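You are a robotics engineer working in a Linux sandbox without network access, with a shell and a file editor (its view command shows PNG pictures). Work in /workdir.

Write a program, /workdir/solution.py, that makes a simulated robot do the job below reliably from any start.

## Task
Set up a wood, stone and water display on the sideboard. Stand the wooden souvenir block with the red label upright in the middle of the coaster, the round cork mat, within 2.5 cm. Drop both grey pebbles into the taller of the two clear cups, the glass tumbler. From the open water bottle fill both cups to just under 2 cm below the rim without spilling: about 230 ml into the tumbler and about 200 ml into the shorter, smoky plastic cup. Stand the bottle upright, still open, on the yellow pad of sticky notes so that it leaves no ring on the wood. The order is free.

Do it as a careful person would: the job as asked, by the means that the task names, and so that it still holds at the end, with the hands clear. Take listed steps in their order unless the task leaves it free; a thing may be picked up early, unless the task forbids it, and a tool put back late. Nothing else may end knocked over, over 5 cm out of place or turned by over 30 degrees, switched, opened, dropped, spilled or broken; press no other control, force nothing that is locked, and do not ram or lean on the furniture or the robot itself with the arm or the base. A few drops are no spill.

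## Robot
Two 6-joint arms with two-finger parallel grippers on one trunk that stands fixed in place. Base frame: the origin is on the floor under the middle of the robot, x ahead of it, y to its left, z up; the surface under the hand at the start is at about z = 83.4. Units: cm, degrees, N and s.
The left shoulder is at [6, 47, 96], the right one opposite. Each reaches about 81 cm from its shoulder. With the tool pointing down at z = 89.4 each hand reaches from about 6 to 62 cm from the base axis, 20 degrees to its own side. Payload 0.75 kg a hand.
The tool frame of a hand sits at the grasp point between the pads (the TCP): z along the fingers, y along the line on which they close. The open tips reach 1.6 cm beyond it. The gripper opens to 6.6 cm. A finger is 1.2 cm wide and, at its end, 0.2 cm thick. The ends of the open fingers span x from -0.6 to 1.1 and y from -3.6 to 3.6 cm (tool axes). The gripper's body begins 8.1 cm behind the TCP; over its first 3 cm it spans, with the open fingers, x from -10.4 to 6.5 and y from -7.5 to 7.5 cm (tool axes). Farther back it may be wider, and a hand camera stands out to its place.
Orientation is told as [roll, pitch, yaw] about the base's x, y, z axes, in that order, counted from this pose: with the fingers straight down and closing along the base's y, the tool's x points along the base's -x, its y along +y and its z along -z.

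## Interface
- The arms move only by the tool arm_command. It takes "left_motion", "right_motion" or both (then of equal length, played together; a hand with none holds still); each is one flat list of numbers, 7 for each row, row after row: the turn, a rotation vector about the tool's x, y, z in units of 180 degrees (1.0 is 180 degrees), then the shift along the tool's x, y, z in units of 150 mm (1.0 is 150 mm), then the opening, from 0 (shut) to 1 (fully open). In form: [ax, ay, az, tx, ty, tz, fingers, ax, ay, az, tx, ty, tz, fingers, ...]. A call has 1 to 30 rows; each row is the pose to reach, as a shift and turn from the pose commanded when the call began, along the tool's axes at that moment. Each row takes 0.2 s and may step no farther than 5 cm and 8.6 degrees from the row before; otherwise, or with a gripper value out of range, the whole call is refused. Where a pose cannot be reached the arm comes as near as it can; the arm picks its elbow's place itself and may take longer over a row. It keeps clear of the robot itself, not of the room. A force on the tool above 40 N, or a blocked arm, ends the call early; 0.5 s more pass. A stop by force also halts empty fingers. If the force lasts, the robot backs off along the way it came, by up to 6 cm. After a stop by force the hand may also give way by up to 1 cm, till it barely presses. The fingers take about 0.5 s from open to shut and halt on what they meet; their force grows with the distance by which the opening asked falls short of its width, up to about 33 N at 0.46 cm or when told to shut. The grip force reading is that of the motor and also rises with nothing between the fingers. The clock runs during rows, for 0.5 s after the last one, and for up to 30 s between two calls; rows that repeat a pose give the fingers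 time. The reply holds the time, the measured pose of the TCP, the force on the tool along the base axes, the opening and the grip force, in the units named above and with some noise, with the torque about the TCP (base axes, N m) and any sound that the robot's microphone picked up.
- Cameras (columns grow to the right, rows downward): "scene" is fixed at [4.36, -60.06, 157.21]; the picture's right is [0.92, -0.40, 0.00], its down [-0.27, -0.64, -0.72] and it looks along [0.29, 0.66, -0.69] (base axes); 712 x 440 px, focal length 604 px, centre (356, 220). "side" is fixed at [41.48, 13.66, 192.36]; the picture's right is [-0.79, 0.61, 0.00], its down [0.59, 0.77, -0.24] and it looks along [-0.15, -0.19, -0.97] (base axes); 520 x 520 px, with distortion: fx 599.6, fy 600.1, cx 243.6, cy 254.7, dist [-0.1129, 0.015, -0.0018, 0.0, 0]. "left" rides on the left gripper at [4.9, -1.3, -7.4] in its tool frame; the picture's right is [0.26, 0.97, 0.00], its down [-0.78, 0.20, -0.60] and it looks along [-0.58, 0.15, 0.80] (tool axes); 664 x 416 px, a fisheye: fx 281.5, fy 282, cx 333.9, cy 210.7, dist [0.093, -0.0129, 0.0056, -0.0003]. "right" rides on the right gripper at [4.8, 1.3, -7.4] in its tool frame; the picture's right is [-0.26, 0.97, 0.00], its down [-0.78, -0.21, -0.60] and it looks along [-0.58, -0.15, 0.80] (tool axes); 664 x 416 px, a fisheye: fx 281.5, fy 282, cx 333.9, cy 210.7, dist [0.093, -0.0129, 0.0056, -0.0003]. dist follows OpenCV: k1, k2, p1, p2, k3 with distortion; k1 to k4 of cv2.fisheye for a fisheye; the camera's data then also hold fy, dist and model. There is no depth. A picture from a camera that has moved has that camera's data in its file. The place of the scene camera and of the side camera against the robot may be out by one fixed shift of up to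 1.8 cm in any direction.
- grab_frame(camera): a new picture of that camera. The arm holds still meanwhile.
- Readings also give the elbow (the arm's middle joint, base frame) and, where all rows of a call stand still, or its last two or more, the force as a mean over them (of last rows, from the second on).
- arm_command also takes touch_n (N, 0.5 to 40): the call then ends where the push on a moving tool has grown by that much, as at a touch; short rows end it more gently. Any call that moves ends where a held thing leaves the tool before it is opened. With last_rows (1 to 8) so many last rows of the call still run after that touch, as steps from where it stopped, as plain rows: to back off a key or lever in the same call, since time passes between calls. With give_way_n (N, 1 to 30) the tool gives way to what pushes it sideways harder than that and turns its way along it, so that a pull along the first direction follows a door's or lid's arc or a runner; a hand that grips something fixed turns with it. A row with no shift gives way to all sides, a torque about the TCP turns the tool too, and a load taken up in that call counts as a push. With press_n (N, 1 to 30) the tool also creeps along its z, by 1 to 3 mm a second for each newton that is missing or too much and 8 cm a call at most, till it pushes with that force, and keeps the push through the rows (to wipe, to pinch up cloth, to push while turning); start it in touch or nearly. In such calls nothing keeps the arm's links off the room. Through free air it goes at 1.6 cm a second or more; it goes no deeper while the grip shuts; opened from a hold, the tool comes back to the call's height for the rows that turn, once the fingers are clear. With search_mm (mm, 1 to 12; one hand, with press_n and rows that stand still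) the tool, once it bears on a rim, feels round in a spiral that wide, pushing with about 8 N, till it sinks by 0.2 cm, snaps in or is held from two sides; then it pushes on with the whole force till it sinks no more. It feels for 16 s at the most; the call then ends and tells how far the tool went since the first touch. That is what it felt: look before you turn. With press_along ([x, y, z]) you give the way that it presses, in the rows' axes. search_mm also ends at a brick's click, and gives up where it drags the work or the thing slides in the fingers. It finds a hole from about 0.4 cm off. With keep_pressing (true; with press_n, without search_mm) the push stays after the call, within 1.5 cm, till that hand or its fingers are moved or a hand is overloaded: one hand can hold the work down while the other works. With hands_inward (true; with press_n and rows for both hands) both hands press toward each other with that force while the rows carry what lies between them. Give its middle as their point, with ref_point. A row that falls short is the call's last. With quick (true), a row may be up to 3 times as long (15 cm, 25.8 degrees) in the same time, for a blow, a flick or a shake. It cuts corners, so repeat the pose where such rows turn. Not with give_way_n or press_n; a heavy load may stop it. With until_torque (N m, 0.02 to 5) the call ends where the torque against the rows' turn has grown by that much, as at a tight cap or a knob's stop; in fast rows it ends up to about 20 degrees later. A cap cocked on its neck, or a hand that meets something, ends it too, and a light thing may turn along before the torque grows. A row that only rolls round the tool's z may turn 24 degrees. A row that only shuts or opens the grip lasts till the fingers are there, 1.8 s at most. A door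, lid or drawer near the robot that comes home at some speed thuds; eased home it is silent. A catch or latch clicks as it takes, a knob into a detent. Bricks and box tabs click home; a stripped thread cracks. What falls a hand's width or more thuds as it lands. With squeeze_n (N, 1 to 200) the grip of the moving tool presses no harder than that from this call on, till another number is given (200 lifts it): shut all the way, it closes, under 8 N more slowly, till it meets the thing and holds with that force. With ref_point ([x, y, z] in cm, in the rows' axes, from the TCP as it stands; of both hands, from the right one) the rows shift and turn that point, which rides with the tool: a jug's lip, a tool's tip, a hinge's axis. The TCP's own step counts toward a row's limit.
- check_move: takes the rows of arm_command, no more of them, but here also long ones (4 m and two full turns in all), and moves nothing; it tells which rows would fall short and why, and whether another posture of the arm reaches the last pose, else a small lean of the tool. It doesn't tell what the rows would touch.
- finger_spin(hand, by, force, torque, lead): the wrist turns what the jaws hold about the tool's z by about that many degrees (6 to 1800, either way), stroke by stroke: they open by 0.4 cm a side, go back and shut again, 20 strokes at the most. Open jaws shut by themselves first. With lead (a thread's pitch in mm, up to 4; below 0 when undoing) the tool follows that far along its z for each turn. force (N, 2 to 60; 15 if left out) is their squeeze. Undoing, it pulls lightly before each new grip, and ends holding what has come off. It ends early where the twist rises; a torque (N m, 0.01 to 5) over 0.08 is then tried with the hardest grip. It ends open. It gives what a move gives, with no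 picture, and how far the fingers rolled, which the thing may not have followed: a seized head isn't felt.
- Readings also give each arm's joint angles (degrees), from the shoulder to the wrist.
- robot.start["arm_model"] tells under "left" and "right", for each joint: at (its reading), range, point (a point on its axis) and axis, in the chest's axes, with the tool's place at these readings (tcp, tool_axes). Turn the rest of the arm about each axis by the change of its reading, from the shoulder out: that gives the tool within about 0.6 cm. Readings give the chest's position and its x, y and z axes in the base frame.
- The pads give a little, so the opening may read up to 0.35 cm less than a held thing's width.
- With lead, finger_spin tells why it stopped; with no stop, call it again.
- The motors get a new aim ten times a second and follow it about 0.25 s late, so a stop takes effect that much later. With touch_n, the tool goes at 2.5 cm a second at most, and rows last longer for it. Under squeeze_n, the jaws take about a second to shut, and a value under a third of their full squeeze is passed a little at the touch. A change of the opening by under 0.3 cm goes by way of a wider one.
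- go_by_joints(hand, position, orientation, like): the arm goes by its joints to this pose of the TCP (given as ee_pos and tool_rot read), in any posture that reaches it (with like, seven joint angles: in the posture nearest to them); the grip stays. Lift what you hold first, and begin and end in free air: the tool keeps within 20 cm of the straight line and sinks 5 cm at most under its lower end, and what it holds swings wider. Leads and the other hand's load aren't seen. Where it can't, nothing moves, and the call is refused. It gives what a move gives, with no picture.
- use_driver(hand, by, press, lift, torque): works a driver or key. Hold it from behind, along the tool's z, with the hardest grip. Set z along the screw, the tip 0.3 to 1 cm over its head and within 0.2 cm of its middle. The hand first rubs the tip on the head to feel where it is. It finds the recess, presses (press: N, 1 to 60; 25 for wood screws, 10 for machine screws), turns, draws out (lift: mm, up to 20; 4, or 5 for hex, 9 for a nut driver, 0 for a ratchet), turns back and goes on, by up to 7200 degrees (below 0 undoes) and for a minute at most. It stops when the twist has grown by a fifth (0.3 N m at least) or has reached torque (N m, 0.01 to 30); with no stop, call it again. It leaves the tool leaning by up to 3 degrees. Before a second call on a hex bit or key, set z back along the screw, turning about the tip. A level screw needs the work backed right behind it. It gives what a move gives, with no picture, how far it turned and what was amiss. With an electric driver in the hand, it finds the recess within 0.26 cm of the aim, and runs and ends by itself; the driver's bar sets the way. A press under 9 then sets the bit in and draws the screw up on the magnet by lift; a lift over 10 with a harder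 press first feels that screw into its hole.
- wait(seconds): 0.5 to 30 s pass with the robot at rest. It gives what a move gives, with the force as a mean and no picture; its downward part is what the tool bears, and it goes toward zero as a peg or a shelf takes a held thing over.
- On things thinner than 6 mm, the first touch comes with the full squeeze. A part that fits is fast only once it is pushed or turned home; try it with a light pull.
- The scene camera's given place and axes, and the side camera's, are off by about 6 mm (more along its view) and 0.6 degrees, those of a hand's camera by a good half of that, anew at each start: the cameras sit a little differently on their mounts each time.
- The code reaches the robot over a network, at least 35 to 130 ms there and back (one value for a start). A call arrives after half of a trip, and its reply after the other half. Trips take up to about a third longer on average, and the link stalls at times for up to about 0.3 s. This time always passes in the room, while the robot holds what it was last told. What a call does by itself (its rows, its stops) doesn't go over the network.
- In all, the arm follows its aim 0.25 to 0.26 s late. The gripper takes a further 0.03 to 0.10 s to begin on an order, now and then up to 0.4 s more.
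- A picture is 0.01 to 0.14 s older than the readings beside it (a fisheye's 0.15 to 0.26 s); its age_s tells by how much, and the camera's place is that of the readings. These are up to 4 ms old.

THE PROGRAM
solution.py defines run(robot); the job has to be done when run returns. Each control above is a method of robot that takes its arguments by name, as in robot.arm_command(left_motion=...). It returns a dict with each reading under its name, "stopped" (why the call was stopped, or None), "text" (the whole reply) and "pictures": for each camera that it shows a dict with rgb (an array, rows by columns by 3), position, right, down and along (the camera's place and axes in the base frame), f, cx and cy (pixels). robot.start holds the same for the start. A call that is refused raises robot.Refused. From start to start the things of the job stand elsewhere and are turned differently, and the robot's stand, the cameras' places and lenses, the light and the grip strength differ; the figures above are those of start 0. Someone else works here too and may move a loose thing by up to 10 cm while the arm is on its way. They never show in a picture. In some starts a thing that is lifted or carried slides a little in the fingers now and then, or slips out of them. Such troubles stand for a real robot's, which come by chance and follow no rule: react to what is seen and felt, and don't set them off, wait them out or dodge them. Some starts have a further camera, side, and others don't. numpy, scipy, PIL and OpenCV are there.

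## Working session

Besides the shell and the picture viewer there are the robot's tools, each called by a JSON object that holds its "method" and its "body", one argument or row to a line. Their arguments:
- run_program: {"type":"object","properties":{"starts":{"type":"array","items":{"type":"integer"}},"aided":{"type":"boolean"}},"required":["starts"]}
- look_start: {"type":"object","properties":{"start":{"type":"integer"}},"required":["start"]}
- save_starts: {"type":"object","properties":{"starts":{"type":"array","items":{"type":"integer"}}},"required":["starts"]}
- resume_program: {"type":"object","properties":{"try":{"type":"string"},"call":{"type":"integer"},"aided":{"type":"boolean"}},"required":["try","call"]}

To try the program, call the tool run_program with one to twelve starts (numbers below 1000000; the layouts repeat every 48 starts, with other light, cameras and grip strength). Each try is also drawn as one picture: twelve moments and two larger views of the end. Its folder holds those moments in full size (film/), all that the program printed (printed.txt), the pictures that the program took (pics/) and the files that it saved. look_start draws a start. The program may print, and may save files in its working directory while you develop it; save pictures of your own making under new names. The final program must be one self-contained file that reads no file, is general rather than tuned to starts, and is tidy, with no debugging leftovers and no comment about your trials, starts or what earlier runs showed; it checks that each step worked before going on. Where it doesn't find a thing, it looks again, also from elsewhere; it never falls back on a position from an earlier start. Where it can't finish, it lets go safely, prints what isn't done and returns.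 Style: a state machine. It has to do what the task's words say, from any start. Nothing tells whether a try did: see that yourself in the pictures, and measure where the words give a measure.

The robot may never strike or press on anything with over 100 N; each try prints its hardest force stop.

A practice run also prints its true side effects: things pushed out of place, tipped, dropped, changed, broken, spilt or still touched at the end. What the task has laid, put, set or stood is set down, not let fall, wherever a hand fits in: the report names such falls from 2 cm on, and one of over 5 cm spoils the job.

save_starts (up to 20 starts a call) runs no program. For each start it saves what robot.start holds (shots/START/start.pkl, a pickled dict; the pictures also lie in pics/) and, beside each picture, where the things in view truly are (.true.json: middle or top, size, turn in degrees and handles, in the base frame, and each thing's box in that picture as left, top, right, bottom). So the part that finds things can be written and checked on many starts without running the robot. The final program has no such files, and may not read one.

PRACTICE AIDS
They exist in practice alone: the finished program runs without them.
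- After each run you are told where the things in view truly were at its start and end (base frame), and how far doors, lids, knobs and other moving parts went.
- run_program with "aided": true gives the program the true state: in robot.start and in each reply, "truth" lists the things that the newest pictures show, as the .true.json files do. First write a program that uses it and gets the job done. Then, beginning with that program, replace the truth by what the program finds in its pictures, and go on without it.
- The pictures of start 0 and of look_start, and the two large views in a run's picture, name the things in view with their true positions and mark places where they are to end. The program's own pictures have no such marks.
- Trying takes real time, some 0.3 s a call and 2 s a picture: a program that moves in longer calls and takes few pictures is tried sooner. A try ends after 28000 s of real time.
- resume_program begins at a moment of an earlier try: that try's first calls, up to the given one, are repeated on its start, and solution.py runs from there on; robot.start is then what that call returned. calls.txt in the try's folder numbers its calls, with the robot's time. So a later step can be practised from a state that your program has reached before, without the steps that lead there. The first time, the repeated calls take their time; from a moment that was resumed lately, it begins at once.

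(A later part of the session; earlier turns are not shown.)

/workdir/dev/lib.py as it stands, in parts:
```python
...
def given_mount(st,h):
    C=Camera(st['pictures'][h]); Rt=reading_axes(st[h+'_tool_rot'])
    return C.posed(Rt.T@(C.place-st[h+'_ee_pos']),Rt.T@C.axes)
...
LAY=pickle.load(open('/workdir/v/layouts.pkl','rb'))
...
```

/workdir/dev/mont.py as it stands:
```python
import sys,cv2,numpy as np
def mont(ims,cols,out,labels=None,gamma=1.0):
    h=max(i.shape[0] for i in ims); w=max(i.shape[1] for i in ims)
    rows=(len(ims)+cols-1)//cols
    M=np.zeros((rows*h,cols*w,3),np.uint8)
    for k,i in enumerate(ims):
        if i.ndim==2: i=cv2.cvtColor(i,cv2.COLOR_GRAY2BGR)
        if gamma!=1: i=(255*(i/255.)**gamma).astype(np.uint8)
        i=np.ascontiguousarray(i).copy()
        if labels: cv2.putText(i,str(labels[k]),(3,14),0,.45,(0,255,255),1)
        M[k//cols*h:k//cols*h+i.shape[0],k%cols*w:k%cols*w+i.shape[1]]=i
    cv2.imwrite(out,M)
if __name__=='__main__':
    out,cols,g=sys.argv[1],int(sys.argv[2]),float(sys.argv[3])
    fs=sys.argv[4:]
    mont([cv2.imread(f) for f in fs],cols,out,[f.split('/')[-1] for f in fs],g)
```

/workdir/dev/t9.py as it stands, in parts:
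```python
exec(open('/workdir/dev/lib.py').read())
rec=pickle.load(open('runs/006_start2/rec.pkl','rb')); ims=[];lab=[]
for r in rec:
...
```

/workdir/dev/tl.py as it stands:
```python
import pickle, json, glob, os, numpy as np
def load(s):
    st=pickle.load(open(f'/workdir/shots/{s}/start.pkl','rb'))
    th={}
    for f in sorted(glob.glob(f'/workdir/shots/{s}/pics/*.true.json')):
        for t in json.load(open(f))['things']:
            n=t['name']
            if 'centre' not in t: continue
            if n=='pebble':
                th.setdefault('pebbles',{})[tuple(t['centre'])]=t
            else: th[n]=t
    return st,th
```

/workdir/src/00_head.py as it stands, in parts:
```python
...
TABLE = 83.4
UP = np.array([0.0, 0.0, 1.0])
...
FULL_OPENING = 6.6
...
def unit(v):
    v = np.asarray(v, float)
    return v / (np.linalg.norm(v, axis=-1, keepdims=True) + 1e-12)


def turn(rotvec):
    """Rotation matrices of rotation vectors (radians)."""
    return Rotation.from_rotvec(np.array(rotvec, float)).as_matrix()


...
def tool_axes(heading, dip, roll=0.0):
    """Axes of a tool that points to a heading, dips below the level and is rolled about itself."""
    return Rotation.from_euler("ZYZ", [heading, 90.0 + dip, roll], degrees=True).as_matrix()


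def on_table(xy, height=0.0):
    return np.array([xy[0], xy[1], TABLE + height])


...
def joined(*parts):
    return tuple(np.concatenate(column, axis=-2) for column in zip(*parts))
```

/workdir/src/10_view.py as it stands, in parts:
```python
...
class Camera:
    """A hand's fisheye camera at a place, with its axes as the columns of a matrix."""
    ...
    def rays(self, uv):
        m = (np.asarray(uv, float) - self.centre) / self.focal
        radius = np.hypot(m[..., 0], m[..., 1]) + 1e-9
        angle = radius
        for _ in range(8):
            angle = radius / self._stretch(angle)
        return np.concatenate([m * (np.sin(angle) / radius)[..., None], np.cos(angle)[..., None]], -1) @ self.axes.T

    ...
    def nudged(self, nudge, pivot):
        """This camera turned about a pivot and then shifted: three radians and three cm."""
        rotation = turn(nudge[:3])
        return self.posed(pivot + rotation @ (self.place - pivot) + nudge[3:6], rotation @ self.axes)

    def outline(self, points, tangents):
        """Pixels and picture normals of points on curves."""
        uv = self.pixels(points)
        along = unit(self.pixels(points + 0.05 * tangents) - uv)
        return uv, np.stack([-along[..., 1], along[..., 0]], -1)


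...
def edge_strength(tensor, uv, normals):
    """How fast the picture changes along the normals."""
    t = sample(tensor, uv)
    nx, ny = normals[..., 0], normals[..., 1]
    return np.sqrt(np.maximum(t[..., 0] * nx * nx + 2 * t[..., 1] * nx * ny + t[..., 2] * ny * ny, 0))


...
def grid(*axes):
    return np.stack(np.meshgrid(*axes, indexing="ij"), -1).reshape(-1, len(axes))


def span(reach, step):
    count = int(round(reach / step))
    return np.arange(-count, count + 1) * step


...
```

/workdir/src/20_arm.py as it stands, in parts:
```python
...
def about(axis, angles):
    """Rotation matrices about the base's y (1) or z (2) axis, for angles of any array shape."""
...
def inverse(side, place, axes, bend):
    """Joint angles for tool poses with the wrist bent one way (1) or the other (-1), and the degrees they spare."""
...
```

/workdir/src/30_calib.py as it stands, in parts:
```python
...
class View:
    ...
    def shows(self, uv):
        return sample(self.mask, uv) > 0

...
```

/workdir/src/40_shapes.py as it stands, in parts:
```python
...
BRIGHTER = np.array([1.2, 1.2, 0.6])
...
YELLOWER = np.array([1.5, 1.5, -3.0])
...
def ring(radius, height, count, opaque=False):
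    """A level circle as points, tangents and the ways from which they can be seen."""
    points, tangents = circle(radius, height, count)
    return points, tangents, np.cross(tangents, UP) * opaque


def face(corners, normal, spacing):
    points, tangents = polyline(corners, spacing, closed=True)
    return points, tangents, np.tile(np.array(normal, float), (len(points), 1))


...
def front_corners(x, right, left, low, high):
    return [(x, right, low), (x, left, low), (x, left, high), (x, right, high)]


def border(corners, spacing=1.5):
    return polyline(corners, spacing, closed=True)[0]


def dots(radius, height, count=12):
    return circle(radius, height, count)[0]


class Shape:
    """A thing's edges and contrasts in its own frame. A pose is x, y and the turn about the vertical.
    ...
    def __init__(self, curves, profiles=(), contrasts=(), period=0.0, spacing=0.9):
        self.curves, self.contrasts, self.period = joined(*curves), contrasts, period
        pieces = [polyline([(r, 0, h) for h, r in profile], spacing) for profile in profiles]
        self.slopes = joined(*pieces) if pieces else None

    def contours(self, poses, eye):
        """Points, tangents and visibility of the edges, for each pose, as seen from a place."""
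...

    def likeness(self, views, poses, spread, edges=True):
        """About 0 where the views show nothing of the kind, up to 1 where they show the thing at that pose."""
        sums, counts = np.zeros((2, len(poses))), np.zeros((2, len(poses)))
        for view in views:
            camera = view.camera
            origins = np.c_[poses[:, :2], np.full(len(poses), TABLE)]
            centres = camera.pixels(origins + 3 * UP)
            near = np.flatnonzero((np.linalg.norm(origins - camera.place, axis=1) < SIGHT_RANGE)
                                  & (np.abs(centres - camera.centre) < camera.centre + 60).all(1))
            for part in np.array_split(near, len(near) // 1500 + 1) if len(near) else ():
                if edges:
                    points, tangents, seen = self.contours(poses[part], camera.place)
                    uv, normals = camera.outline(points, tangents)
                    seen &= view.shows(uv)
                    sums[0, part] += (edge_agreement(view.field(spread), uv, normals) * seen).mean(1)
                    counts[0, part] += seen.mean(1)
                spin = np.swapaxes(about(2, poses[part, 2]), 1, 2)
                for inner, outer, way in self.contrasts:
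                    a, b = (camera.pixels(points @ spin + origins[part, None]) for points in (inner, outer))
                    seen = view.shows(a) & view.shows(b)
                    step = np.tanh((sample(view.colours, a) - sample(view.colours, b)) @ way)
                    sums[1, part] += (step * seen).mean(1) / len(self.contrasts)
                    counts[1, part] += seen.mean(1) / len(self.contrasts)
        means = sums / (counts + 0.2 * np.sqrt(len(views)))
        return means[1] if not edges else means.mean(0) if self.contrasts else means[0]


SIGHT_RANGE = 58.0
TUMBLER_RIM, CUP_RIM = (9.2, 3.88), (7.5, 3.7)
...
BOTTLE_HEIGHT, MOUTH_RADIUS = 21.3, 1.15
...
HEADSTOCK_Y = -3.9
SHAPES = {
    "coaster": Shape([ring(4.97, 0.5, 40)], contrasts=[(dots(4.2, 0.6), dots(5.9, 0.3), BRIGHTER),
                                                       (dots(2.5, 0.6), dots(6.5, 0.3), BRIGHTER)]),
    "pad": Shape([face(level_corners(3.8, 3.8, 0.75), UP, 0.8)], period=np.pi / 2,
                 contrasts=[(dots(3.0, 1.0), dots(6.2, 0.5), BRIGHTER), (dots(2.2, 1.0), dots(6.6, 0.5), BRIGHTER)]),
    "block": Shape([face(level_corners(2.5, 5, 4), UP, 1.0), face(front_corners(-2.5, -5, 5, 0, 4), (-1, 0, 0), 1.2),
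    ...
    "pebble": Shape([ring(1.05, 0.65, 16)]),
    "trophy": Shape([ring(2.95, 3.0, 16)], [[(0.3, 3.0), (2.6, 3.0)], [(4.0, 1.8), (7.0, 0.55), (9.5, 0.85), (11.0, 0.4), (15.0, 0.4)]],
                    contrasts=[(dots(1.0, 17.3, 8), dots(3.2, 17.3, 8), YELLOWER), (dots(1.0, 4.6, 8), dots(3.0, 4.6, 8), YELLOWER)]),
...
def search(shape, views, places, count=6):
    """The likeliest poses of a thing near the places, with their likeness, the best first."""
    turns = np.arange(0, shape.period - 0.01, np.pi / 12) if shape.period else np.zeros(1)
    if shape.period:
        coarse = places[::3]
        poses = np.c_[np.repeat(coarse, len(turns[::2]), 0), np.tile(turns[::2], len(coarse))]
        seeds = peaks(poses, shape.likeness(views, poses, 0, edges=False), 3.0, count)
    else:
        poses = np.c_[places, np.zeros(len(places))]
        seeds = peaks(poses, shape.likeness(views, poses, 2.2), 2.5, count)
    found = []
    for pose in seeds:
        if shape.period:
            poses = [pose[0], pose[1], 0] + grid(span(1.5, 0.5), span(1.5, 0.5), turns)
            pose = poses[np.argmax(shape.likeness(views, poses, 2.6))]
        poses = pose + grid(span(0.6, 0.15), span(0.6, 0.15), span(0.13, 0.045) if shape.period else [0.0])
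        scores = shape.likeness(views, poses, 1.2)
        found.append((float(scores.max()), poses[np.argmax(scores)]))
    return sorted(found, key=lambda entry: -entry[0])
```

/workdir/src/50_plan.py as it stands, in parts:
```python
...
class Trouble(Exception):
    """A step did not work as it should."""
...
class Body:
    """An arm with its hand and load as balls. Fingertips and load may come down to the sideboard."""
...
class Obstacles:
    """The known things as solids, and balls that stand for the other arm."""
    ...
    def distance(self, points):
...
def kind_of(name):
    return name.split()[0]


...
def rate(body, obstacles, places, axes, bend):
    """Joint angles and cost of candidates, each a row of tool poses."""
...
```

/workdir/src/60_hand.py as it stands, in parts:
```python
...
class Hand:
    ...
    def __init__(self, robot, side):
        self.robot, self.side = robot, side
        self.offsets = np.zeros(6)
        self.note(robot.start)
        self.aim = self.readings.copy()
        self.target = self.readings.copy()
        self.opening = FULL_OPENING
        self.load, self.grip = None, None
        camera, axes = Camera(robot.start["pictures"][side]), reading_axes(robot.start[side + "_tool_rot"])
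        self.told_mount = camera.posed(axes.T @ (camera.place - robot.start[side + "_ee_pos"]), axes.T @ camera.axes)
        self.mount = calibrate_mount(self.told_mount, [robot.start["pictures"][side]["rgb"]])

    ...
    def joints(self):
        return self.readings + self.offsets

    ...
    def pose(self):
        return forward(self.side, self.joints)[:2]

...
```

View /workdir/v/a.png

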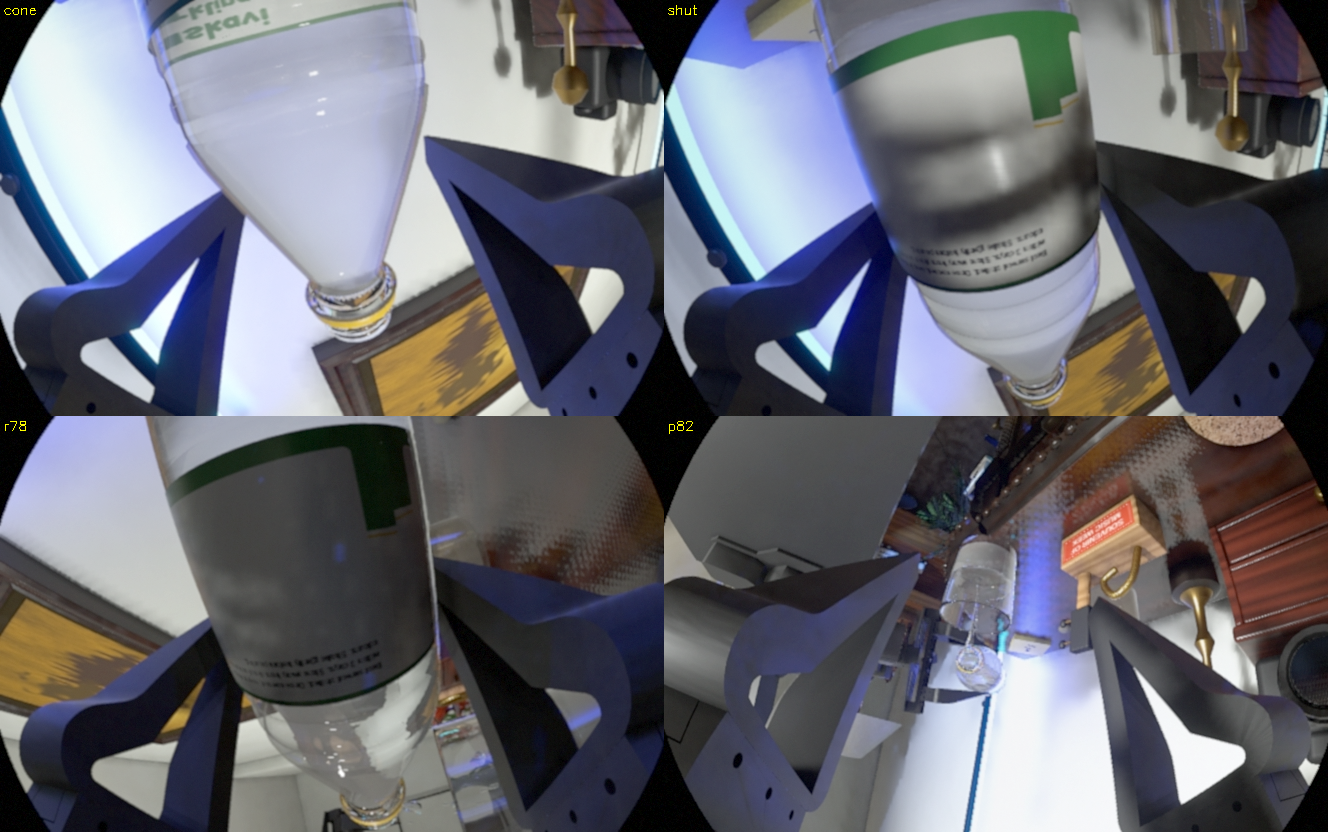

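```bash
cd /workdir && python - <<'E'
s=open('/workdir/src/40_shapes.py').read()
s=s.replace('''    def likeness(self, views, poses, spread, edges=True):
        """About 0 where the views show nothing of the kind, up to 1 where they show the thing at that pose."""
        sums, counts = np.zeros((2, len(poses))), np.zeros((2, len(poses)))
        for view in views:
            camera = view.camera
            origins = np.c_[poses[:, :2], np.full(len(poses), TABLE)]
            centres = camera.pixels(origins + 3 * UP)
            near = np.flatnonzero((np.linalg.norm(origins - camera.place, axis=1) < SIGHT_RANGE)
                                  & (np.abs(centres - camera.centre) < camera.centre + 60).all(1))
''','''    def likeness(self, views, poses, slack, edges=True):
        """About 0 where the views show nothing of the kind, up to 1 where they show the thing within slack of a pose."""
        sums, counts = np.zeros((2, len(poses))), np.zeros((2, len(poses)))
        origins = np.c_[poses[:, :2], np.full(len(poses), TABLE)]
        for view in views:
            camera = view.camera
            ranges = np.linalg.norm(origins + self.middle - camera.place, axis=1)
            centres = camera.pixels(origins + self.middle)
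            near = np.flatnonzero((ranges < SIGHT_RANGE) & (np.abs(centres - camera.centre) < camera.centre + 60).all(1))
            spread = np.clip(np.round(2 * slack * camera.focal[0] / np.median(ranges[near])) / 2, 1.2, 6) if len(near) else 0
''')
s=s.replace('''        self.slopes = joined(*pieces) if pieces else None
''','''        self.slopes = joined(*pieces) if pieces else None
        self.middle = UP * np.concatenate([part[0][:, 2] for part in curves + pieces]).mean()
''')
s=s.replace("shape.likeness(views, poses, 2.2)","shape.likeness(views, poses, 0.33)").replace("shape.likeness(views, poses, 2.6)","shape.likeness(views, poses, 0.38)").replace("shape.likeness(views, poses, 1.2)","shape.likeness(views, poses, 0.16)")
s=s.replace('''    "trophy": Shape(''','''    "lid": Shape([ring(1.55, 1.0, 20)], contrasts=[(dots(0.9, 1.3), dots(2.8, 0.6), YELLOWER)]),
    "wall": Shape([face([(0, -16, 0), (0, 16, 0)], UP, 1.0)],
                  contrasts=[(border([(3, -16, 0), (3, 16, 0)]), border([(-1.2, -16, 0), (-1.2, 16, 0)]), BRIGHTER)]),
    "lamp": Shape([face(front_corners(0, -0.7, 0.7, 2, 30), (0, 0, 0), 1.5)],
                  contrasts=[(border([(0, y, 2), (0, y, 30)]), border([(0, 0, 2), (0, 0, 30)]), BRIGHTER) for y in (-2.2, 2.2)]),
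    "trophy": Shape(''')
s+='''

def fit(shape, view, pose, doubt, reach):
    """Lay a thing's edges on those of one picture. Gives its pose and the camera, nudged as far as doubt allows.

    doubt: how far the camera may be turned (radians) and shifted, and the thing shifted and turned.
    """
    scale = np.repeat(doubt, (3, 3, 2, 1))
    x = np.zeros(9)
    for pixels in np.geomspace(reach, 2.0, 5):
        camera = view.camera.nudged(x[:6] * scale[:6], view.tcp)
        now = pose + x[6:] * scale[6:]
        points, tangents, seen = (part[0] for part in shape.contours(now[None], camera.place))
        uv, normals = camera.outline(points, tangents)
        seen = seen & view.shows(uv)
        points, uv, normals, steps = points[seen], uv[seen], normals[seen], span(pixels, 0.25)
        if len(points) < 6:
            break
        strength = edge_strength(view.tensor, uv[:, None] + normals[:, None] * steps[:, None], normals[:, None])
        best = (np.sqrt(strength) * np.exp(-0.5 * (steps / pixels) ** 2)).argmax(1)
        found = uv + normals * steps[best, None]
        weight = np.minimum(strength.max(1) / 0.03, 1) * (best > 0) * (best < len(steps) - 1)
        local = (points - on_table(now)) @ about(2, now[2])

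        def misfit(x):
            moved = pose + x[6:] * scale[6:]
            there = view.camera.nudged(x[:6] * scale[:6], view.tcp).pixels(local @ about(2, moved[2]).T + on_table(moved))
            errors = ((there - found) * normals).sum(1) / max(pixels / 3, 1.0)
            return np.r_[0.6 * weight * errors / np.sqrt(1 + errors ** 2 / 3), x]

        x = least_squares(misfit, x, max_nfev=10).x
    return pose + x[6:] * scale[6:], view.camera.nudged(x[:6] * scale[:6], view.tcp)
'''
open('/workdir/src/40_shapes.py','w').write(s)
E
cat > src/70_choose.py <<'E'
# ---------------------------------------------------------------- choosing poses

GRASP_HEIGHT, CONE_HEIGHT = 11.3, 16.8
STAND_OFF = 8.0
POUR_TILTS = np.array([45.0, 60.0, 70.0, 80.0, 90.0, 102.0])
RIMS = {"tumbler": TUMBLER_RIM, "cup": CUP_RIM}


class Choice:
    """The cheapest of some candidates, each a row of tool poses, with the values that describe it."""

    def __init__(self, body, obstacles, places, axes, liking, values, bends=(1, -1), near=None):
        rated = [rate(body, obstacles, places, axes, bend) for bend in bends]
        self.costs = np.array([costs for _, costs in rated]) + liking
        if near is not None:
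            self.costs += np.array([0.25 * np.linalg.norm(joints[:, 0] - near, axis=1) for joints, _ in rated])
        which, index = np.unravel_index(np.argmin(self.costs), self.costs.shape)
        self.cost, self.values = float(self.costs[which, index]), values[index]
        self.joints, self.places = rated[which][0][index], places[index]
        self.axes = np.broadcast_to(axes, places.shape + (3,))[index]

    def or_trouble(self, what):
        if self.cost > 100:
            raise Trouble(f"no room to {what}")
        return self


def backed_off(places, axes, *backs):
    """Rows of places that lie so far back along the tool."""
    return places[..., None, :] - np.array(backs)[:, None] * axes[..., None, :, 2]


def viewpoint(hand, name, places, balls, dips, ranges, marks=(), avoid=()):
    """A pose from which a hand's camera has a free sight of a thing, and of some marks near it."""
    centre = on_table(places[name]) + SHAPES[kind_of(name)].middle
    values = grid(np.arange(-150, 151, 7.5), dips, ranges)
    axes = tool_axes(values[:, 0], values[:, 1])
    tcp = centre - axes @ hand.mount.place - values[:, 2:] * (axes @ hand.mount.rays(hand.mount.centre - [0, 95]))
    eyes = tcp + axes @ hand.mount.place
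    radius = FOOTPRINTS[kind_of(name)]
    marks = np.vstack([centre + dots(radius, 0, 6), on_table(places[name], 1.5) + dots(radius, 0, 6), np.reshape(marks, (-1, 3))])
    share = np.linspace(0.12, 0.95, 16)[:, None, None, None]
    others = Obstacles({other: pose for other, pose in places.items() if other != name}, balls)
    hidden = np.clip(0.5 - others.distance(marks + (eyes[:, None] - marks) * share).min(0), 0, 1).mean(1)
    liking = 14 * hidden + 0.12 * (values[:, 2] - ranges[0]) + 0.06 * np.abs(values[:, 1] - dips[0])
    for eye in avoid:
        liking += 6 * np.exp(-(np.linalg.norm(eyes - eye, axis=1) / 12) ** 2)
    return Choice(Body(hand.side, FULL_OPENING), Obstacles(places, balls + [0, 0, 0, 3.0]), tcp[:, None], axes[:, None],
                  liking, values, near=hand.joints)


def block_grasps(pose):
    """Tool poses across the block's base or its headstock, with the width that the fingers meet and a cost."""
    grasps = [((0, y, 2.5), dip, 0, 5.0, 0.3 * y + 0.02 * abs(dip - 55)) for y in (1.0, 2.5) for dip in (35, 45, 55, 65)]
    grasps += [((0, HEADSTOCK_Y, 10.8), dip, roll, 1.2, 3.0) for dip in range(30, 151, 15) for roll in (0, 180)]
    spots, dips, rolls, widths, liking = (np.array(column, float) for column in zip(*grasps))
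    spin = about(2, pose[2])
    return on_table(pose) + spots @ spin.T, spin @ tool_axes(-90.0, dips, rolls), widths, liking


def block_set_down(hand, grip, spot, yaw, obstacles, bends):
    """How to turn the block so that the hand can stand it on a spot and leave."""
    yaws = yaw + np.radians(np.arange(-90, 91, 15.0))
    spins = about(2, yaws)
    axes = spins @ grip[1].T
    tcp = spot + spins @ [0, 0.4, 0] - axes @ grip[0]
    body = Body(hand.side, FULL_OPENING, np.c_[grip[0] + BLOCK_BALLS[:, :3] @ grip[1].T, BLOCK_BALLS[:, 3]])
    places = np.concatenate([tcp[:, None] + 1.5 * UP, backed_off(tcp + UP, axes, STAND_OFF)], 1)
    return Choice(body, obstacles, places, axes[:, None], 1.2 * np.abs(yaws - yaw), yaws, bends)


def block_pick(hand, pose, spot, obstacles):
    """The grasp that suits both the block's place and the spot where it is to stand."""
    places, axes, widths, liking = block_grasps(pose)
    choices = []
    for bend in (1, -1):
        later = [block_set_down(hand, (tool.T @ (on_table(pose) - tcp), tool.T @ about(2, pose[2])), spot, pose[2],
                                obstacles, (bend,)).cost for tcp, tool in zip(places, axes)]
        rows = np.concatenate([backed_off(places, axes, STAND_OFF, STAND_OFF / 2, 0), places[:, None] + 2.5 * UP], 1)
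        choices.append(Choice(Body(hand.side, FULL_OPENING), obstacles, rows, axes[:, None], liking + later,
                              np.c_[np.arange(len(widths)), widths], (bend,), hand.joints))
    return min(choices, key=lambda choice: choice.cost)


def pebble_pick(hand, pose, obstacles):
    values = grid(np.arange(-180, 180, 15.0), [90.0, 75.0, 60.0, 48.0], [0.0, 180.0])
    axes = tool_axes(*values.T)
    tcp = on_table(pose, 0.6) - axes @ [0.45, 0, 1.0] + 0.2 * UP
    liking = 0.05 * (90 - values[:, 1]) + (values[:, 2] > 0)
    return Choice(Body(hand.side, PEBBLE_OPENING), obstacles, backed_off(tcp, axes, STAND_OFF, STAND_OFF / 2, 0),
                  axes[:, None], liking, values, near=hand.joints)


def pebble_drop(hand, pose, obstacles):
    values = grid(np.arange(-180, 180, 15.0), [90.0, 80.0, 70.0])
    axes = tool_axes(*values.T)
    tcp = on_table(pose, TUMBLER_RIM[0] - 0.8) - axes @ [0.45, 0, 0]
    return Choice(Body(hand.side, 3.0), obstacles, backed_off(tcp, axes, STAND_OFF, STAND_OFF / 2, 0), axes[:, None],
                  0.05 * (90 - values[:, 1]), values, (hand.bend,), hand.joints)


def bottle_grip(dip):
    """How the bottle is meant to sit in the fingers."""
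    axes = tool_axes(0.0, dip).T
    return axes @ (-GRASP_HEIGHT * UP), axes


def bottle_stand(side, grip, spot, obstacles, bend):
    """Tool poses beside a bottle that stands on a spot: standing off, round its cone, and round its body."""
    yaws = np.radians(np.arange(-60, 121, 5.0))
    axes = about(2, yaws) @ grip[1].T
    tcp = spot - axes @ grip[0]
    cone = tcp + (CONE_HEIGHT - GRASP_HEIGHT) * UP
    back = cone - STAND_OFF * unit(axes[:, :, 2] * [1, 1, 0])
    return Choice(Body(side, FULL_OPENING), obstacles, np.stack([back, cone, tcp], 1), axes[:, None], 0.0, yaws, (bend,))


def pouring_poses(grip, name, pose, values, tilts):
    """Tool poses that hold the bottle's lip over a cup. Values: the way of the pour, the hand's turn, extra height."""
    way, swivel, extra = (values[..., k, None] for k in range(3))
    tilt, way = np.radians(tilts), np.radians(way)
    toward = np.stack([np.cos(way), np.sin(way), 0 * way], -1)
    tipping = np.cross(UP, toward) * tilt[:, None]
    bottle = turn(tipping.reshape(-1, 3)).reshape(tipping.shape + (3,)) @ about(2, way + np.radians(swivel))
    height = extra + np.maximum(RIMS[name][0] + 3.2 + 3.8 * np.maximum(np.cos(tilt), 0),
                                BOTTLE_HEIGHT * np.cos(tilt) + 3.2 * np.sin(tilt) + 2.2)
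    mouth = on_table(pose) + height[..., None] * UP - toward * (1.1 + MOUTH_RADIUS * np.cos(tilt))[:, None]
    axes = bottle @ grip[1].T
    return mouth - BOTTLE_HEIGHT * bottle[..., 2] - axes @ grip[0], axes


def pour_choice(side, grip, name, pose, obstacles, bend):
    """From where to pour into a cup. The bottle is tipped mostly by rolling the hand, which the pads hold best."""
    values = grid(np.arange(-180, 180, 7.5), [-115, -102, -90, -78, -65, -52, 52, 65, 78, 90, 102], [0.0, 1.2, 2.5, 4.0])
    places, axes = pouring_poses(grip, name, pose, values, POUR_TILTS)
    body = Body(side, 6.0, np.c_[grip[0] + BOTTLE_BALLS[:, :3] @ grip[1].T, BOTTLE_BALLS[:, 3]])
    liking = 0.5 * values[:, 2] + ((np.abs(values[:, 1]) - 90) / 22) ** 2
    return Choice(body, obstacles, places, axes, liking, values, (bend,))


PEBBLE_OPENING = 5.0
FOOTPRINTS = {"coaster": 5.0, "block": 3.0, "trophy": 3.0, "bottle": 3.2, "tumbler": 3.9, "cup": 3.6, "pad": 3.8,
              "lid": 1.6, "pebble": 1.1}
E
python - <<'E'
s=open('/workdir/src/00_head.py').read()
s=s.replace('''    return Rotation.from_euler("ZYZ", [heading, 90.0 + dip, roll], degrees=True).as_matrix()''','''    angles = np.stack(np.broadcast_arrays(heading, 90.0 + np.asarray(dip), roll), -1)
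    return Rotation.from_euler("ZYZ", angles, degrees=True).as_matrix()''')
open('/workdir/src/00_head.py','w').write(s)
E
cat >> dev/lib.py <<'E'
def true_places(s):
    l=LAY[s%48]; P={n:np.r_[l[n],0] for n in('coaster','tumbler','cup','bottle','pad','lid','chest') if np.isfinite(l[n]).all()}
    P['block']=np.r_[l['block']+[0,.9],0]; P['pad'][2]=np.radians(l['padyaw']); P['trophy']=np.r_[l['chest']+[-.7,-15.7],0]; P['wall']=np.array([l['chest'][0]+8.3,0,0])
    for i,p in enumerate(l['pebbles']): P[f'pebble {i+1}']=np.r_[p[0],0]
    return P
def wo(P,*n): return {k:v for k,v in P.items() if k not in n}
E
cat > dev/t16.py <<'E'
exec(open('/workdir/dev/lib.py').read())
class H:
    def __init__(s,side,p):
        s.side=side; s.joints=inverse(side,np.array(p,float),tool_axes(0,85),1)[0]; s.bend=1; s.mount=given_mount(load(0)[0],side)
Lh,Rh=H('left',(24,36,118)),H('right',(26,-40,118))
for s in range(int(sys.argv[1]),48,2):
    t0=time.time(); P=true_places(s); o='%2d'%s
    c=block_pick(Lh,P['block'],on_table(P['coaster'],.6),Obstacles(wo(P,'block','coaster'))); o+=' blk %.1f #%d'%(c.cost,c.values[0])
    P['block']=P['coaster']
    for n in('pebble 1','pebble 2'): c=pebble_pick(Rh,P[n],Obstacles(wo(P,n))); o+=' p %.1f/%d'%(c.cost,c.values[1]); del P[n]
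    o+=' d %.1f'%pebble_drop(Rh,P['tumbler'],Obstacles(wo(P,'tumbler'))).cost
    best=None; Q=wo(P,'bottle')
    for dip in(10,20):
        for bend in(1,-1):
            g=bottle_grip(dip); C=[bottle_stand('right',g,on_table(P['bottle']),Obstacles(Q),bend)]+[pour_choice('right',g,n,P[n],Obstacles(Q),bend) for n in('tumbler','cup')]+[bottle_stand('right',g,on_table(P['pad'],1),Obstacles(Q),bend)]
            t=sum(c.cost for c in C)
            if best is None or t<best[0]: best=(t,dip,bend,C,g)
    t,dip,bend,C,g=best; o+=' | dip%d b%d'%(dip,bend)+' g %.1f/%d'%(C[0].cost,np.degrees(C[0].values))+' s %.1f/%d'%(C[3].cost,np.degrees(C[3].values))
    body=Body('right',6,np.c_[g[0]+BOTTLE_BALLS[:,:3]@g[1].T,BOTTLE_BALLS[:,3]])
    for c,n in zip(C[1:3],('tumbler','cup')):
        cen=body.centres(c.joints[1::2]); balls=np.c_[cen.reshape(-1,3),np.resize(body.radii,cen.shape[:-1]).ravel()]
        v=viewpoint(Lh,n,Q,balls,[52,45,60],[22,26,30,35,40])
        o+=' | %.1f %d,%d,%.0f v%.1f %d,%d,%d'%(c.cost,*c.values,v.cost,*v.values)
    print(o,'%.0fs'%(time.time()-t0))
E
python dev/t16.py 0 > v/o1 & python dev/t16.py 1 > v/o2; wait; cat v/o1 v/o2 | sort -n
```

```text
 0 blk 1.2 #2 p 11.5/90 p 3.6/90 d 0.3 | dip10 b1 g 0.0/-29 s 0.0/-5 | 1.4 7,78,1 v0.5 -82,52,22 | 1.0 105,-78,1 v0.9 -52,52,26 1s
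 1 blk 5.3 #14 p 1.8/75 p 1.1/75 d 0.4 | dip10 b1 g 0.0/-29 s 0.0/-5 | 1.4 0,78,1 v0.6 -90,52,22 | 1.0 97,-78,1 v1.3 -37,52,30 1s
 2 blk 3.5 #12 p 3.4/90 p 3.7/90 d 0.2 | dip10 b1 g 0.0/-29 s 0.0/-59 | 1.4 -15,78,1 v0.6 -105,52,22 | 1.0 105,-78,1 v1.3 -45,52,30 1s
 3 blk 293.9 #4 p 1.1/75 p 21.2/60 d 0.2 | dip20 b-1 g 0.0/-20 s 0.0/-5 | 1.4 -97,78,1 v14.5 -75,45,40 | 1.4 82,-78,1 v2.6 -37,45,35 1s
 4 blk 138.4 #12 p 4.6/60 p 0.4/90 d 0.2 | dip10 b-1 g 0.0/-45 s 0.0/-25 | 1.4 127,-78,1 v0.4 -52,52,22 | 0.9 90,-90,1 v2.4 -45,45,35 1s
 5 blk 3.5 #14 p 1.1/75 p 8.3/60 d 0.9 | dip10 b1 g 0.0/-50 s 0.0/-35 | 1.4 -15,78,1 v0.6 -105,52,22 | 1.6 112,-78,2 v0.5 -60,52,22 1s
 6 blk 3.4 #14 p 3.0/90 p 1.0/90 d 0.3 | dip10 b1 g 0.0/-25 s 0.0/-14 | 1.4 7,78,1 v0.5 -82,52,22 | 3.3 105,-65,1 v1.3 -37,52,30 1s
 7 blk 177.8 #11 p 3.8/75 p 1.4/90 d 0.2 | dip10 b-1 g 0.0/-45 s 0.0/-20 | 1.4 -15,78,1 v1.0 -82,52,26 | 1.6 112,-78,2 v1.4 -52,45,26 1s
 8 blk 3.5 #2 p 0.5/90 p 0.4/90 d 0.3 | dip10 b-1 g 0.0/-35 s 0.0/-10 | 1.4 -60,78,1 v2.2 -105,52,35 | 1.8 90,-78,2 v1.8 -37,45,30 1s
 9 blk 179.8 #8 p 0.7/90 p 1.1/75 d 0.2 | dip10 b-1 g 0.0/-40 s 0.0/10 | 1.4 120,-78,1 v0.9 -60,45,22 | 4.4 105,-90,4 v1.4 -37,52,30 1s
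10 blk 3.5 #12 p 17.6/90 p 2.0/90 d 0.3 | dip20 b1 g 0.0/-40 s 0.0/-59 | 1.4 30,78,1 v0.4 -60,52,22 | 1.2 97,-78,1 v1.8 -37,52,30 1s
11 blk 2.3 #5 p 0.8/90 p 3.0/48 d 0.9 | dip10 b-1 g 0.0/-20 s 0.0/-29 | 1.4 -37,78,1 v0.8 -120,52,22 | 1.1 105,-78,1 v0.9 -52,52,26 1s
12 blk 10.8 #10 p 1.7/75 p 2.4/60 d 0.3 | dip20 b1 g 0.0/-5 s 0.0/-59 | 1.4 -15,78,1 v1.4 -67,52,30 | 4.3 -37,90,4 v14.0 -52,45,40 1s
13 blk 164.3 #10 p 5.2/75 p 2.3/60 d 0.2 | dip10 b-1 g 0.0/14 s 0.0/-20 | 1.4 150,-78,1 v0.4 -60,52,22 | 0.9 90,-90,1 v1.7 -37,52,30 1s
14 blk 130.9 #3 p 0.6/90 p 1.5/90 d 0.2 | dip10 b-1 g 0.0/-55 s 0.0/40 | 1.4 150,-78,1 v0.5 -67,52,22 | 1.4 105,-78,1 v1.3 -45,45,26 1s
15 blk 4.0 #12 p 0.4/90 p 2.1/90 d 0.3 | dip10 b1 g 0.0/-59 s 0.0/10 | 1.4 15,78,1 v0.5 -75,52,22 | 2.0 97,-65,1 v1.3 -45,52,30 1s
16 blk 1.3 #3 p 2.8/75 p 3.6/60 d 0.3 | dip10 b1 g 0.0/-25 s 0.0/-10 | 1.4 120,-78,1 v0.4 -52,52,22 | 1.6 105,-78,2 v0.9 -52,52,26 1s
17 blk 4.0 #12 p 1.2/75 p 2.4/60 d 0.3 | dip20 b1 g 0.0/-35 s 0.0/-5 | 1.4 112,-78,1 v0.5 -75,52,22 | 4.6 97,-52,2 v1.6 -37,52,30 1s
18 blk 3.5 #14 p 0.4/90 p 3.0/48 d 0.3 | dip20 b1 g 0.0/45 s 0.1/40 | 1.4 120,-78,1 v0.5 -67,52,22 | 4.7 -37,52,2 v9.1 -7,45,40 1s
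19 blk 3.5 #12 p 1.1/75 p 1.1/90 d 0.2 | dip10 b-1 g 0.0/-25 s 0.0/-14 | 1.4 142,-78,1 v0.4 -52,52,22 | 2.3 97,-78,2 v1.3 -45,52,30 1s
20 blk 7.0 #12 p 5.2/75 p 5.0/60 d 0.3 | dip10 b1 g 0.0/-35 s 0.0/-40 | 1.4 -15,78,1 v0.7 -97,52,22 | 1.0 97,-78,1 v1.4 -37,52,30 1s
21 blk 1.7 #2 p 1.1/75 p 0.3/90 d 0.3 | dip10 b-1 g 0.0/-40 s 0.0/10 | 1.4 165,-78,1 v0.4 -52,52,22 | 0.8 -22,90,1 v8.8 -45,45,40 1s
22 blk 19.7 #12 p 0.7/90 p 2.8/75 d 0.2 | dip10 b-1 g 0.0/-25 s 0.0/0 | 1.4 150,-78,1 v0.4 -60,52,22 | 1.7 90,-78,2 v1.9 -37,52,35 1s
23 blk 2.6 #1 p 1.1/75 p 1.2/90 d 0.3 | dip10 b-1 g 0.0/-14 s 0.0/35 | 1.4 150,-78,1 v0.4 -52,52,22 | 1.0 -37,78,1 v9.3 -67,60,40 1s
24 blk 4.1 #14 p 1.1/75 p 3.8/48 d 0.3 | dip20 b1 g 0.0/-59 s 0.0/-5 | 1.4 112,-78,1 v0.5 -75,52,22 | 1.0 82,-78,1 v2.5 -37,45,35 1s
25 blk 3.5 #14 p 1.2/75 p 0.7/90 d 0.3 | dip10 b1 g 0.0/-59 s 0.0/45 | 1.4 112,-78,1 v0.4 -60,52,22 | 2.5 97,-65,1 v1.4 -37,52,30 1s
26 blk 5.4 #14 p 5.6/60 p 1.2/90 d 0.2 | dip20 b1 g 0.0/-40 s 0.1/0 | 1.4 -22,78,1 v0.7 -105,52,22 | 1.1 90,-78,1 v1.9 -45,52,30 1s
27 blk 8.0 #12 p 1.1/75 p 1.3/90 d 0.2 | dip20 b-1 g 0.0/-45 s 0.0/-5 | 1.4 -82,78,1 v7.3 -112,52,40 | 3.7 112,-78,0 v1.3 -45,52,30 1s
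28 blk 3.2 #3 p 1.2/90 p 3.4/90 d 0.3 | dip10 b1 g 0.0/-45 s 0.0/-29 | 1.4 0,78,1 v0.5 -90,52,22 | 0.7 82,-90,1 v1.8 -45,45,30 1s
29 blk 2.8 #3 p 1.1/75 p 4.2/90 d 0.2 | dip20 b1 g 0.0/-45 s 0.1/0 | 1.4 -30,78,1 v1.0 -97,52,26 | 4.7 90,-52,2 v1.9 -37,52,35 1s
30 blk 8.1 #10 p 1.1/75 p 2.6/60 d 0.2 | dip20 b1 g 0.0/-29 s 0.1/0 | 1.4 82,-78,1 v1.0 -82,52,26 | 1.2 97,-78,1 v1.4 -45,52,30 1s
31 blk 3.8 #14 p 2.6/90 p 1.7/75 d 0.3 | dip20 b1 g 0.0/-59 s 0.0/-50 | 1.4 127,-78,1 v0.4 -60,52,22 | 1.0 67,-78,1 v3.3 -45,45,40 1s
32 blk 1.0 #2 p 2.5/75 p 0.6/90 d 0.3 | dip10 b1 g 0.0/-55 s 0.0/-59 | 1.4 0,78,1 v0.5 -90,52,22 | 1.0 97,-78,1 v1.3 -37,52,30 1s
33 blk 0.9 #2 p 2.0/75 p 1.5/90 d 0.2 | dip20 b1 g 0.0/-59 s 0.0/-25 | 1.4 15,78,1 v0.5 -75,52,22 | 1.0 97,-78,1 v1.4 -45,52,30 1s
34 blk 16.9 #14 p 2.9/90 p 1.5/90 d 0.3 | dip10 b-1 g 0.0/-29 s 0.0/-14 | 1.4 -15,78,1 v0.6 -105,52,22 | 1.0 90,-78,1 v1.3 -45,52,30 1s
35 blk 1.7 #2 p 0.3/90 p 1.1/75 d 0.2 | dip10 b-1 g 0.0/-25 s 0.0/0 | 1.4 142,-78,1 v0.4 -52,52,22 | 1.6 90,-78,2 v1.9 -37,52,35 1s
36 blk 9.7 #10 p 3.8/48 p 125.8/90 d 0.2 | dip10 b1 g 0.0/-14 s 0.0/-20 | 1.4 52,-78,1 v1.4 -82,52,30 | 1.9 105,-78,2 v1.0 -52,52,26 1s
37 blk 3.2 #3 p 1.3/75 p 2.4/75 d 0.4 | dip10 b1 g 0.0/-40 s 0.0/-45 | 1.4 15,78,1 v0.6 -67,52,22 | 2.0 75,-65,1 v2.3 -52,52,35 1s
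38 blk 1.1 #3 p 10.1/75 p 3.1/60 d 0.3 | dip20 b1 g 0.0/-55 s 0.0/-40 | 1.4 -22,78,1 v0.6 -112,52,22 | 1.4 97,-78,1 v1.4 -45,52,30 1s
39 blk 3.5 #14 p 1.9/90 p 1.3/75 d 0.3 | dip10 b-1 g 0.0/-25 s 0.0/-45 | 1.4 -60,78,1 v2.0 -112,60,30 | 1.1 82,-78,1 v1.9 -45,52,35 1s
40 blk 3.5 #12 p 0.5/90 p 0.6/90 d 0.3 | dip10 b-1 g 0.0/-35 s 0.0/-20 | 1.4 -105,78,1 v13.0 -120,52,40 | 0.7 90,-90,1 v0.9 -60,52,26 1s
41 blk 3.5 #14 p 2.9/75 p 0.3/90 d 0.3 | dip10 b1 g 0.0/-59 s 0.0/-45 | 1.4 30,78,1 v0.4 -60,52,22 | 1.5 112,-78,2 v0.9 -45,52,26 1s
42 blk 5.9 #14 p 4.0/90 p 3.0/48 d 0.2 | dip10 b-1 g 0.0/-5 s 0.1/0 | 1.4 127,-78,1 v0.4 -60,52,22 | 0.7 82,-90,1 v1.9 -52,45,30 1s
43 blk 0.9 #2 p 0.9/90 p 1.1/90 d 0.4 | dip10 b1 g 0.0/-50 s 0.0/-35 | 1.4 30,78,1 v0.4 -60,52,22 | 2.1 90,-65,1 v1.9 -37,52,35 1s
44 blk 200.2 #10 p 3.7/90 p 4.1/75 d 0.2 | dip10 b-1 g 0.0/-20 s 0.0/-20 | 1.4 127,-78,1 v0.4 -60,52,22 | 1.0 90,-78,1 v1.8 -45,45,30 1s
45 blk 6.0 #12 p 3.5/90 p 0.4/90 d 0.2 | dip10 b-1 g 0.0/-29 s 0.0/-10 | 1.4 0,78,1 v0.5 -90,52,22 | 1.0 -45,78,1 v9.9 -67,45,40 1s
46 blk 3.4 #14 p 2.7/75 p 0.3/90 d 0.3 | dip20 b-1 g 0.0/-35 s 0.0/-35 | 1.4 -30,78,1 v0.7 -120,52,22 | 1.4 97,-78,1 v1.8 -37,52,30 1s
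47 blk 154.8 #10 p 1.1/75 p 0.3/90 d 0.2 | dip20 b-1 g 0.0/-55 s 0.0/-35 | 1.4 -127,78,1 v4.7 -22,45,40 | 1.0 90,-78,1 v1.4 -52,52,30 1s
```

```bash
cd /workdir && python - <<'E'
s=open('/workdir/src/70_choose.py').read()
s=s.replace("values = grid(np.arange(-180, 180, 15.0), [90.0, 75.0, 60.0, 48.0], [0.0, 180.0])","values = grid(np.arange(-180, 180, 7.5), [90.0, 80.0, 70.0, 60.0, 50.0, 42.0], [0.0, 180.0])")
s=s.replace("PEBBLE_OPENING = 5.0","PEBBLE_OPENING = 4.6")
open('/workdir/src/70_choose.py','w').write(s)
E
cat > dev/t17.py <<'E'
exec(open('/workdir/dev/t16.py').read().split('for s in')[0])
for s in range(48):
    P=true_places(s); o='%2d'%s; m=[]
    for h in(Lh,Rh):
        c=block_pick(h,P['block'],on_table(P['coaster'],.6),Obstacles(wo(P,'block','coaster'))); o+=' %s %.1f #%d'%(h.side,c.cost,c.values[0]); m.append(c.cost)
    P['block']=P['coaster']; pm=0
    for n in('pebble 1','pebble 2'): c=pebble_pick(Rh,P[n],Obstacles(wo(P,n))); o+=' p %.1f/%d,%d,%d'%(c.cost,*c.values); del P[n]; pm=max(pm,c.cost)
    if m[0]>6 or pm>6: print(o)
E
python dev/t17.py
```

```text
 3 left 293.9 #4 right 6.2 #25 p 1.0/37,80,0 p 17.6/-112,60,0
 4 left 138.4 #12 right 4.2 #21 p 3.6/-90,70,180 p 0.3/22,90,0
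 5 left 3.5 #14 right 2003.9 #23 p 1.0/37,80,0 p 8.3/-45,60,0
 7 left 177.8 #11 right 4.3 #23 p 1.7/82,80,0 p 1.0/112,90,0
 9 left 179.8 #8 right 4.1 #20 p 0.6/127,90,0 p 0.9/22,80,0
10 left 3.5 #12 right 135.0 #25 p 6.8/-142,60,180 p 1.4/-22,90,0
12 left 10.8 #10 right 4.4 #23 p 1.4/30,70,0 p 2.3/-60,60,0
13 left 164.3 #10 right 5.5 #21 p 5.0/7,70,180 p 2.1/-22,60,0
14 left 130.9 #3 right 3.9 #22 p 0.6/-112,90,0 p 0.9/157,90,0
20 left 7.0 #12 right 2003.7 #23 p 5.1/-127,80,180 p 4.8/15,60,0
22 left 19.7 #12 right 4.2 #21 p 0.7/-60,90,0 p 2.0/112,90,0
27 left 8.0 #12 right 5.0 #23 p 1.0/37,80,0 p 1.3/157,90,0
30 left 8.1 #10 right 3.5 #21 p 1.0/30,80,0 p 2.3/-60,90,0
34 left 16.9 #14 right 3.7 #22 p 2.2/97,90,0 p 1.0/37,90,0
36 left 9.7 #10 right 3.4 #19 p 3.7/15,50,0 p 117.9/-157,70,180
38 left 1.1 #3 right 2003.4 #19 p 9.6/-127,80,180 p 2.8/-75,60,0
44 left 200.2 #10 right 3.9 #23 p 3.6/82,90,0 p 2.9/165,80,0
45 left 6.0 #12 right 117.3 #25 p 3.5/90,90,0 p 0.4/52,90,0
47 left 154.8 #10 right 3.5 #24 p 0.8/-127,90,0 p 0.3/7,90,0
```

```bash
cd /workdir
cat > dev/t18.py <<'E'
exec(open('/workdir/dev/lib.py').read())
G=grid(span(3.1,.1),span(3.1,.1),np.arange(.25,21.3,.1)); r=np.interp(G[:,2],[0,13.3,19.3,21.3],[3.08,3.08,1.1,1.1]); G=G[np.hypot(G[:,0],G[:,1])<r]
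print('total',len(G)/1000,'to19',(G[:,2]<19).sum()/1000)
print([(a,int((G[:,2]*np.cos(np.radians(a))-G[:,0]*np.sin(np.radians(a))<21.3*np.cos(np.radians(a))-1.1*np.sin(np.radians(a))).sum()/1000)) for a in list(range(40,70,5))+list(range(70,104,2))])
rec=pickle.load(open('runs/006_start2/rec.pkl','rb')); ims=[];lab=[]; c=on_table(LAY[2]['tumbler'],7)
def rect(C,rgb,b,w=6,h=9,k=20):
    z=unit(b-C.place); x=unit(np.cross(z,UP)); y=np.cross(z,x)
    P=b+np.arange(-w,w,1/k)[None,:,None]*x+np.arange(-h,h,1/k)[:,None,None]*y
    return cv2.remap(rgb[:,:,::-1].copy(),C.pixels(P).astype(np.float32),None,cv2.INTER_CUBIC)
for r in rec:
    e=r.get('extra') or {}
    if e.get('cam')=='left' and e['tag'] in('empty','p62','p66','p70','p74','p78','p82','endleft'):
        p=r['pictures']['left']; ims.append(rect(Camera(p),p['rgb'],c)); lab.append(e['tag']+' %.0f'%r['t'])
mont(ims,8,'v/a.png',lab,.8)
E
rm -f v/a.png; python dev/t18.py
```

```text
total 484.355 to19 475.652
[(40, 480), (45, 480), (50, 479), (55, 477), (60, 474), (65, 466), (70, 448), (72, 438), (74, 424), (76, 406), (78, 380), (80, 345), (82, 304), (84, 259), (86, 214), (88, 169), (90, 130), (92, 85), (94, 49), (96, 23), (98, 10), (100, 3), (102, 0)]Traceback (most recent call last):
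  File "/workdir/dev/t18.py", line 13, in <module>
    p=r['pictures']['left']; ims.append(rect(Camera(p),p['rgb'],c)); lab.append(e['tag']+' %.0f'%r['t'])
                                                                                                 ~^^^^^
KeyError: 't'
```

View /workdir/v/a.png

```text
The path /workdir/v/a.png does not exist. Please provide a valid path.
```

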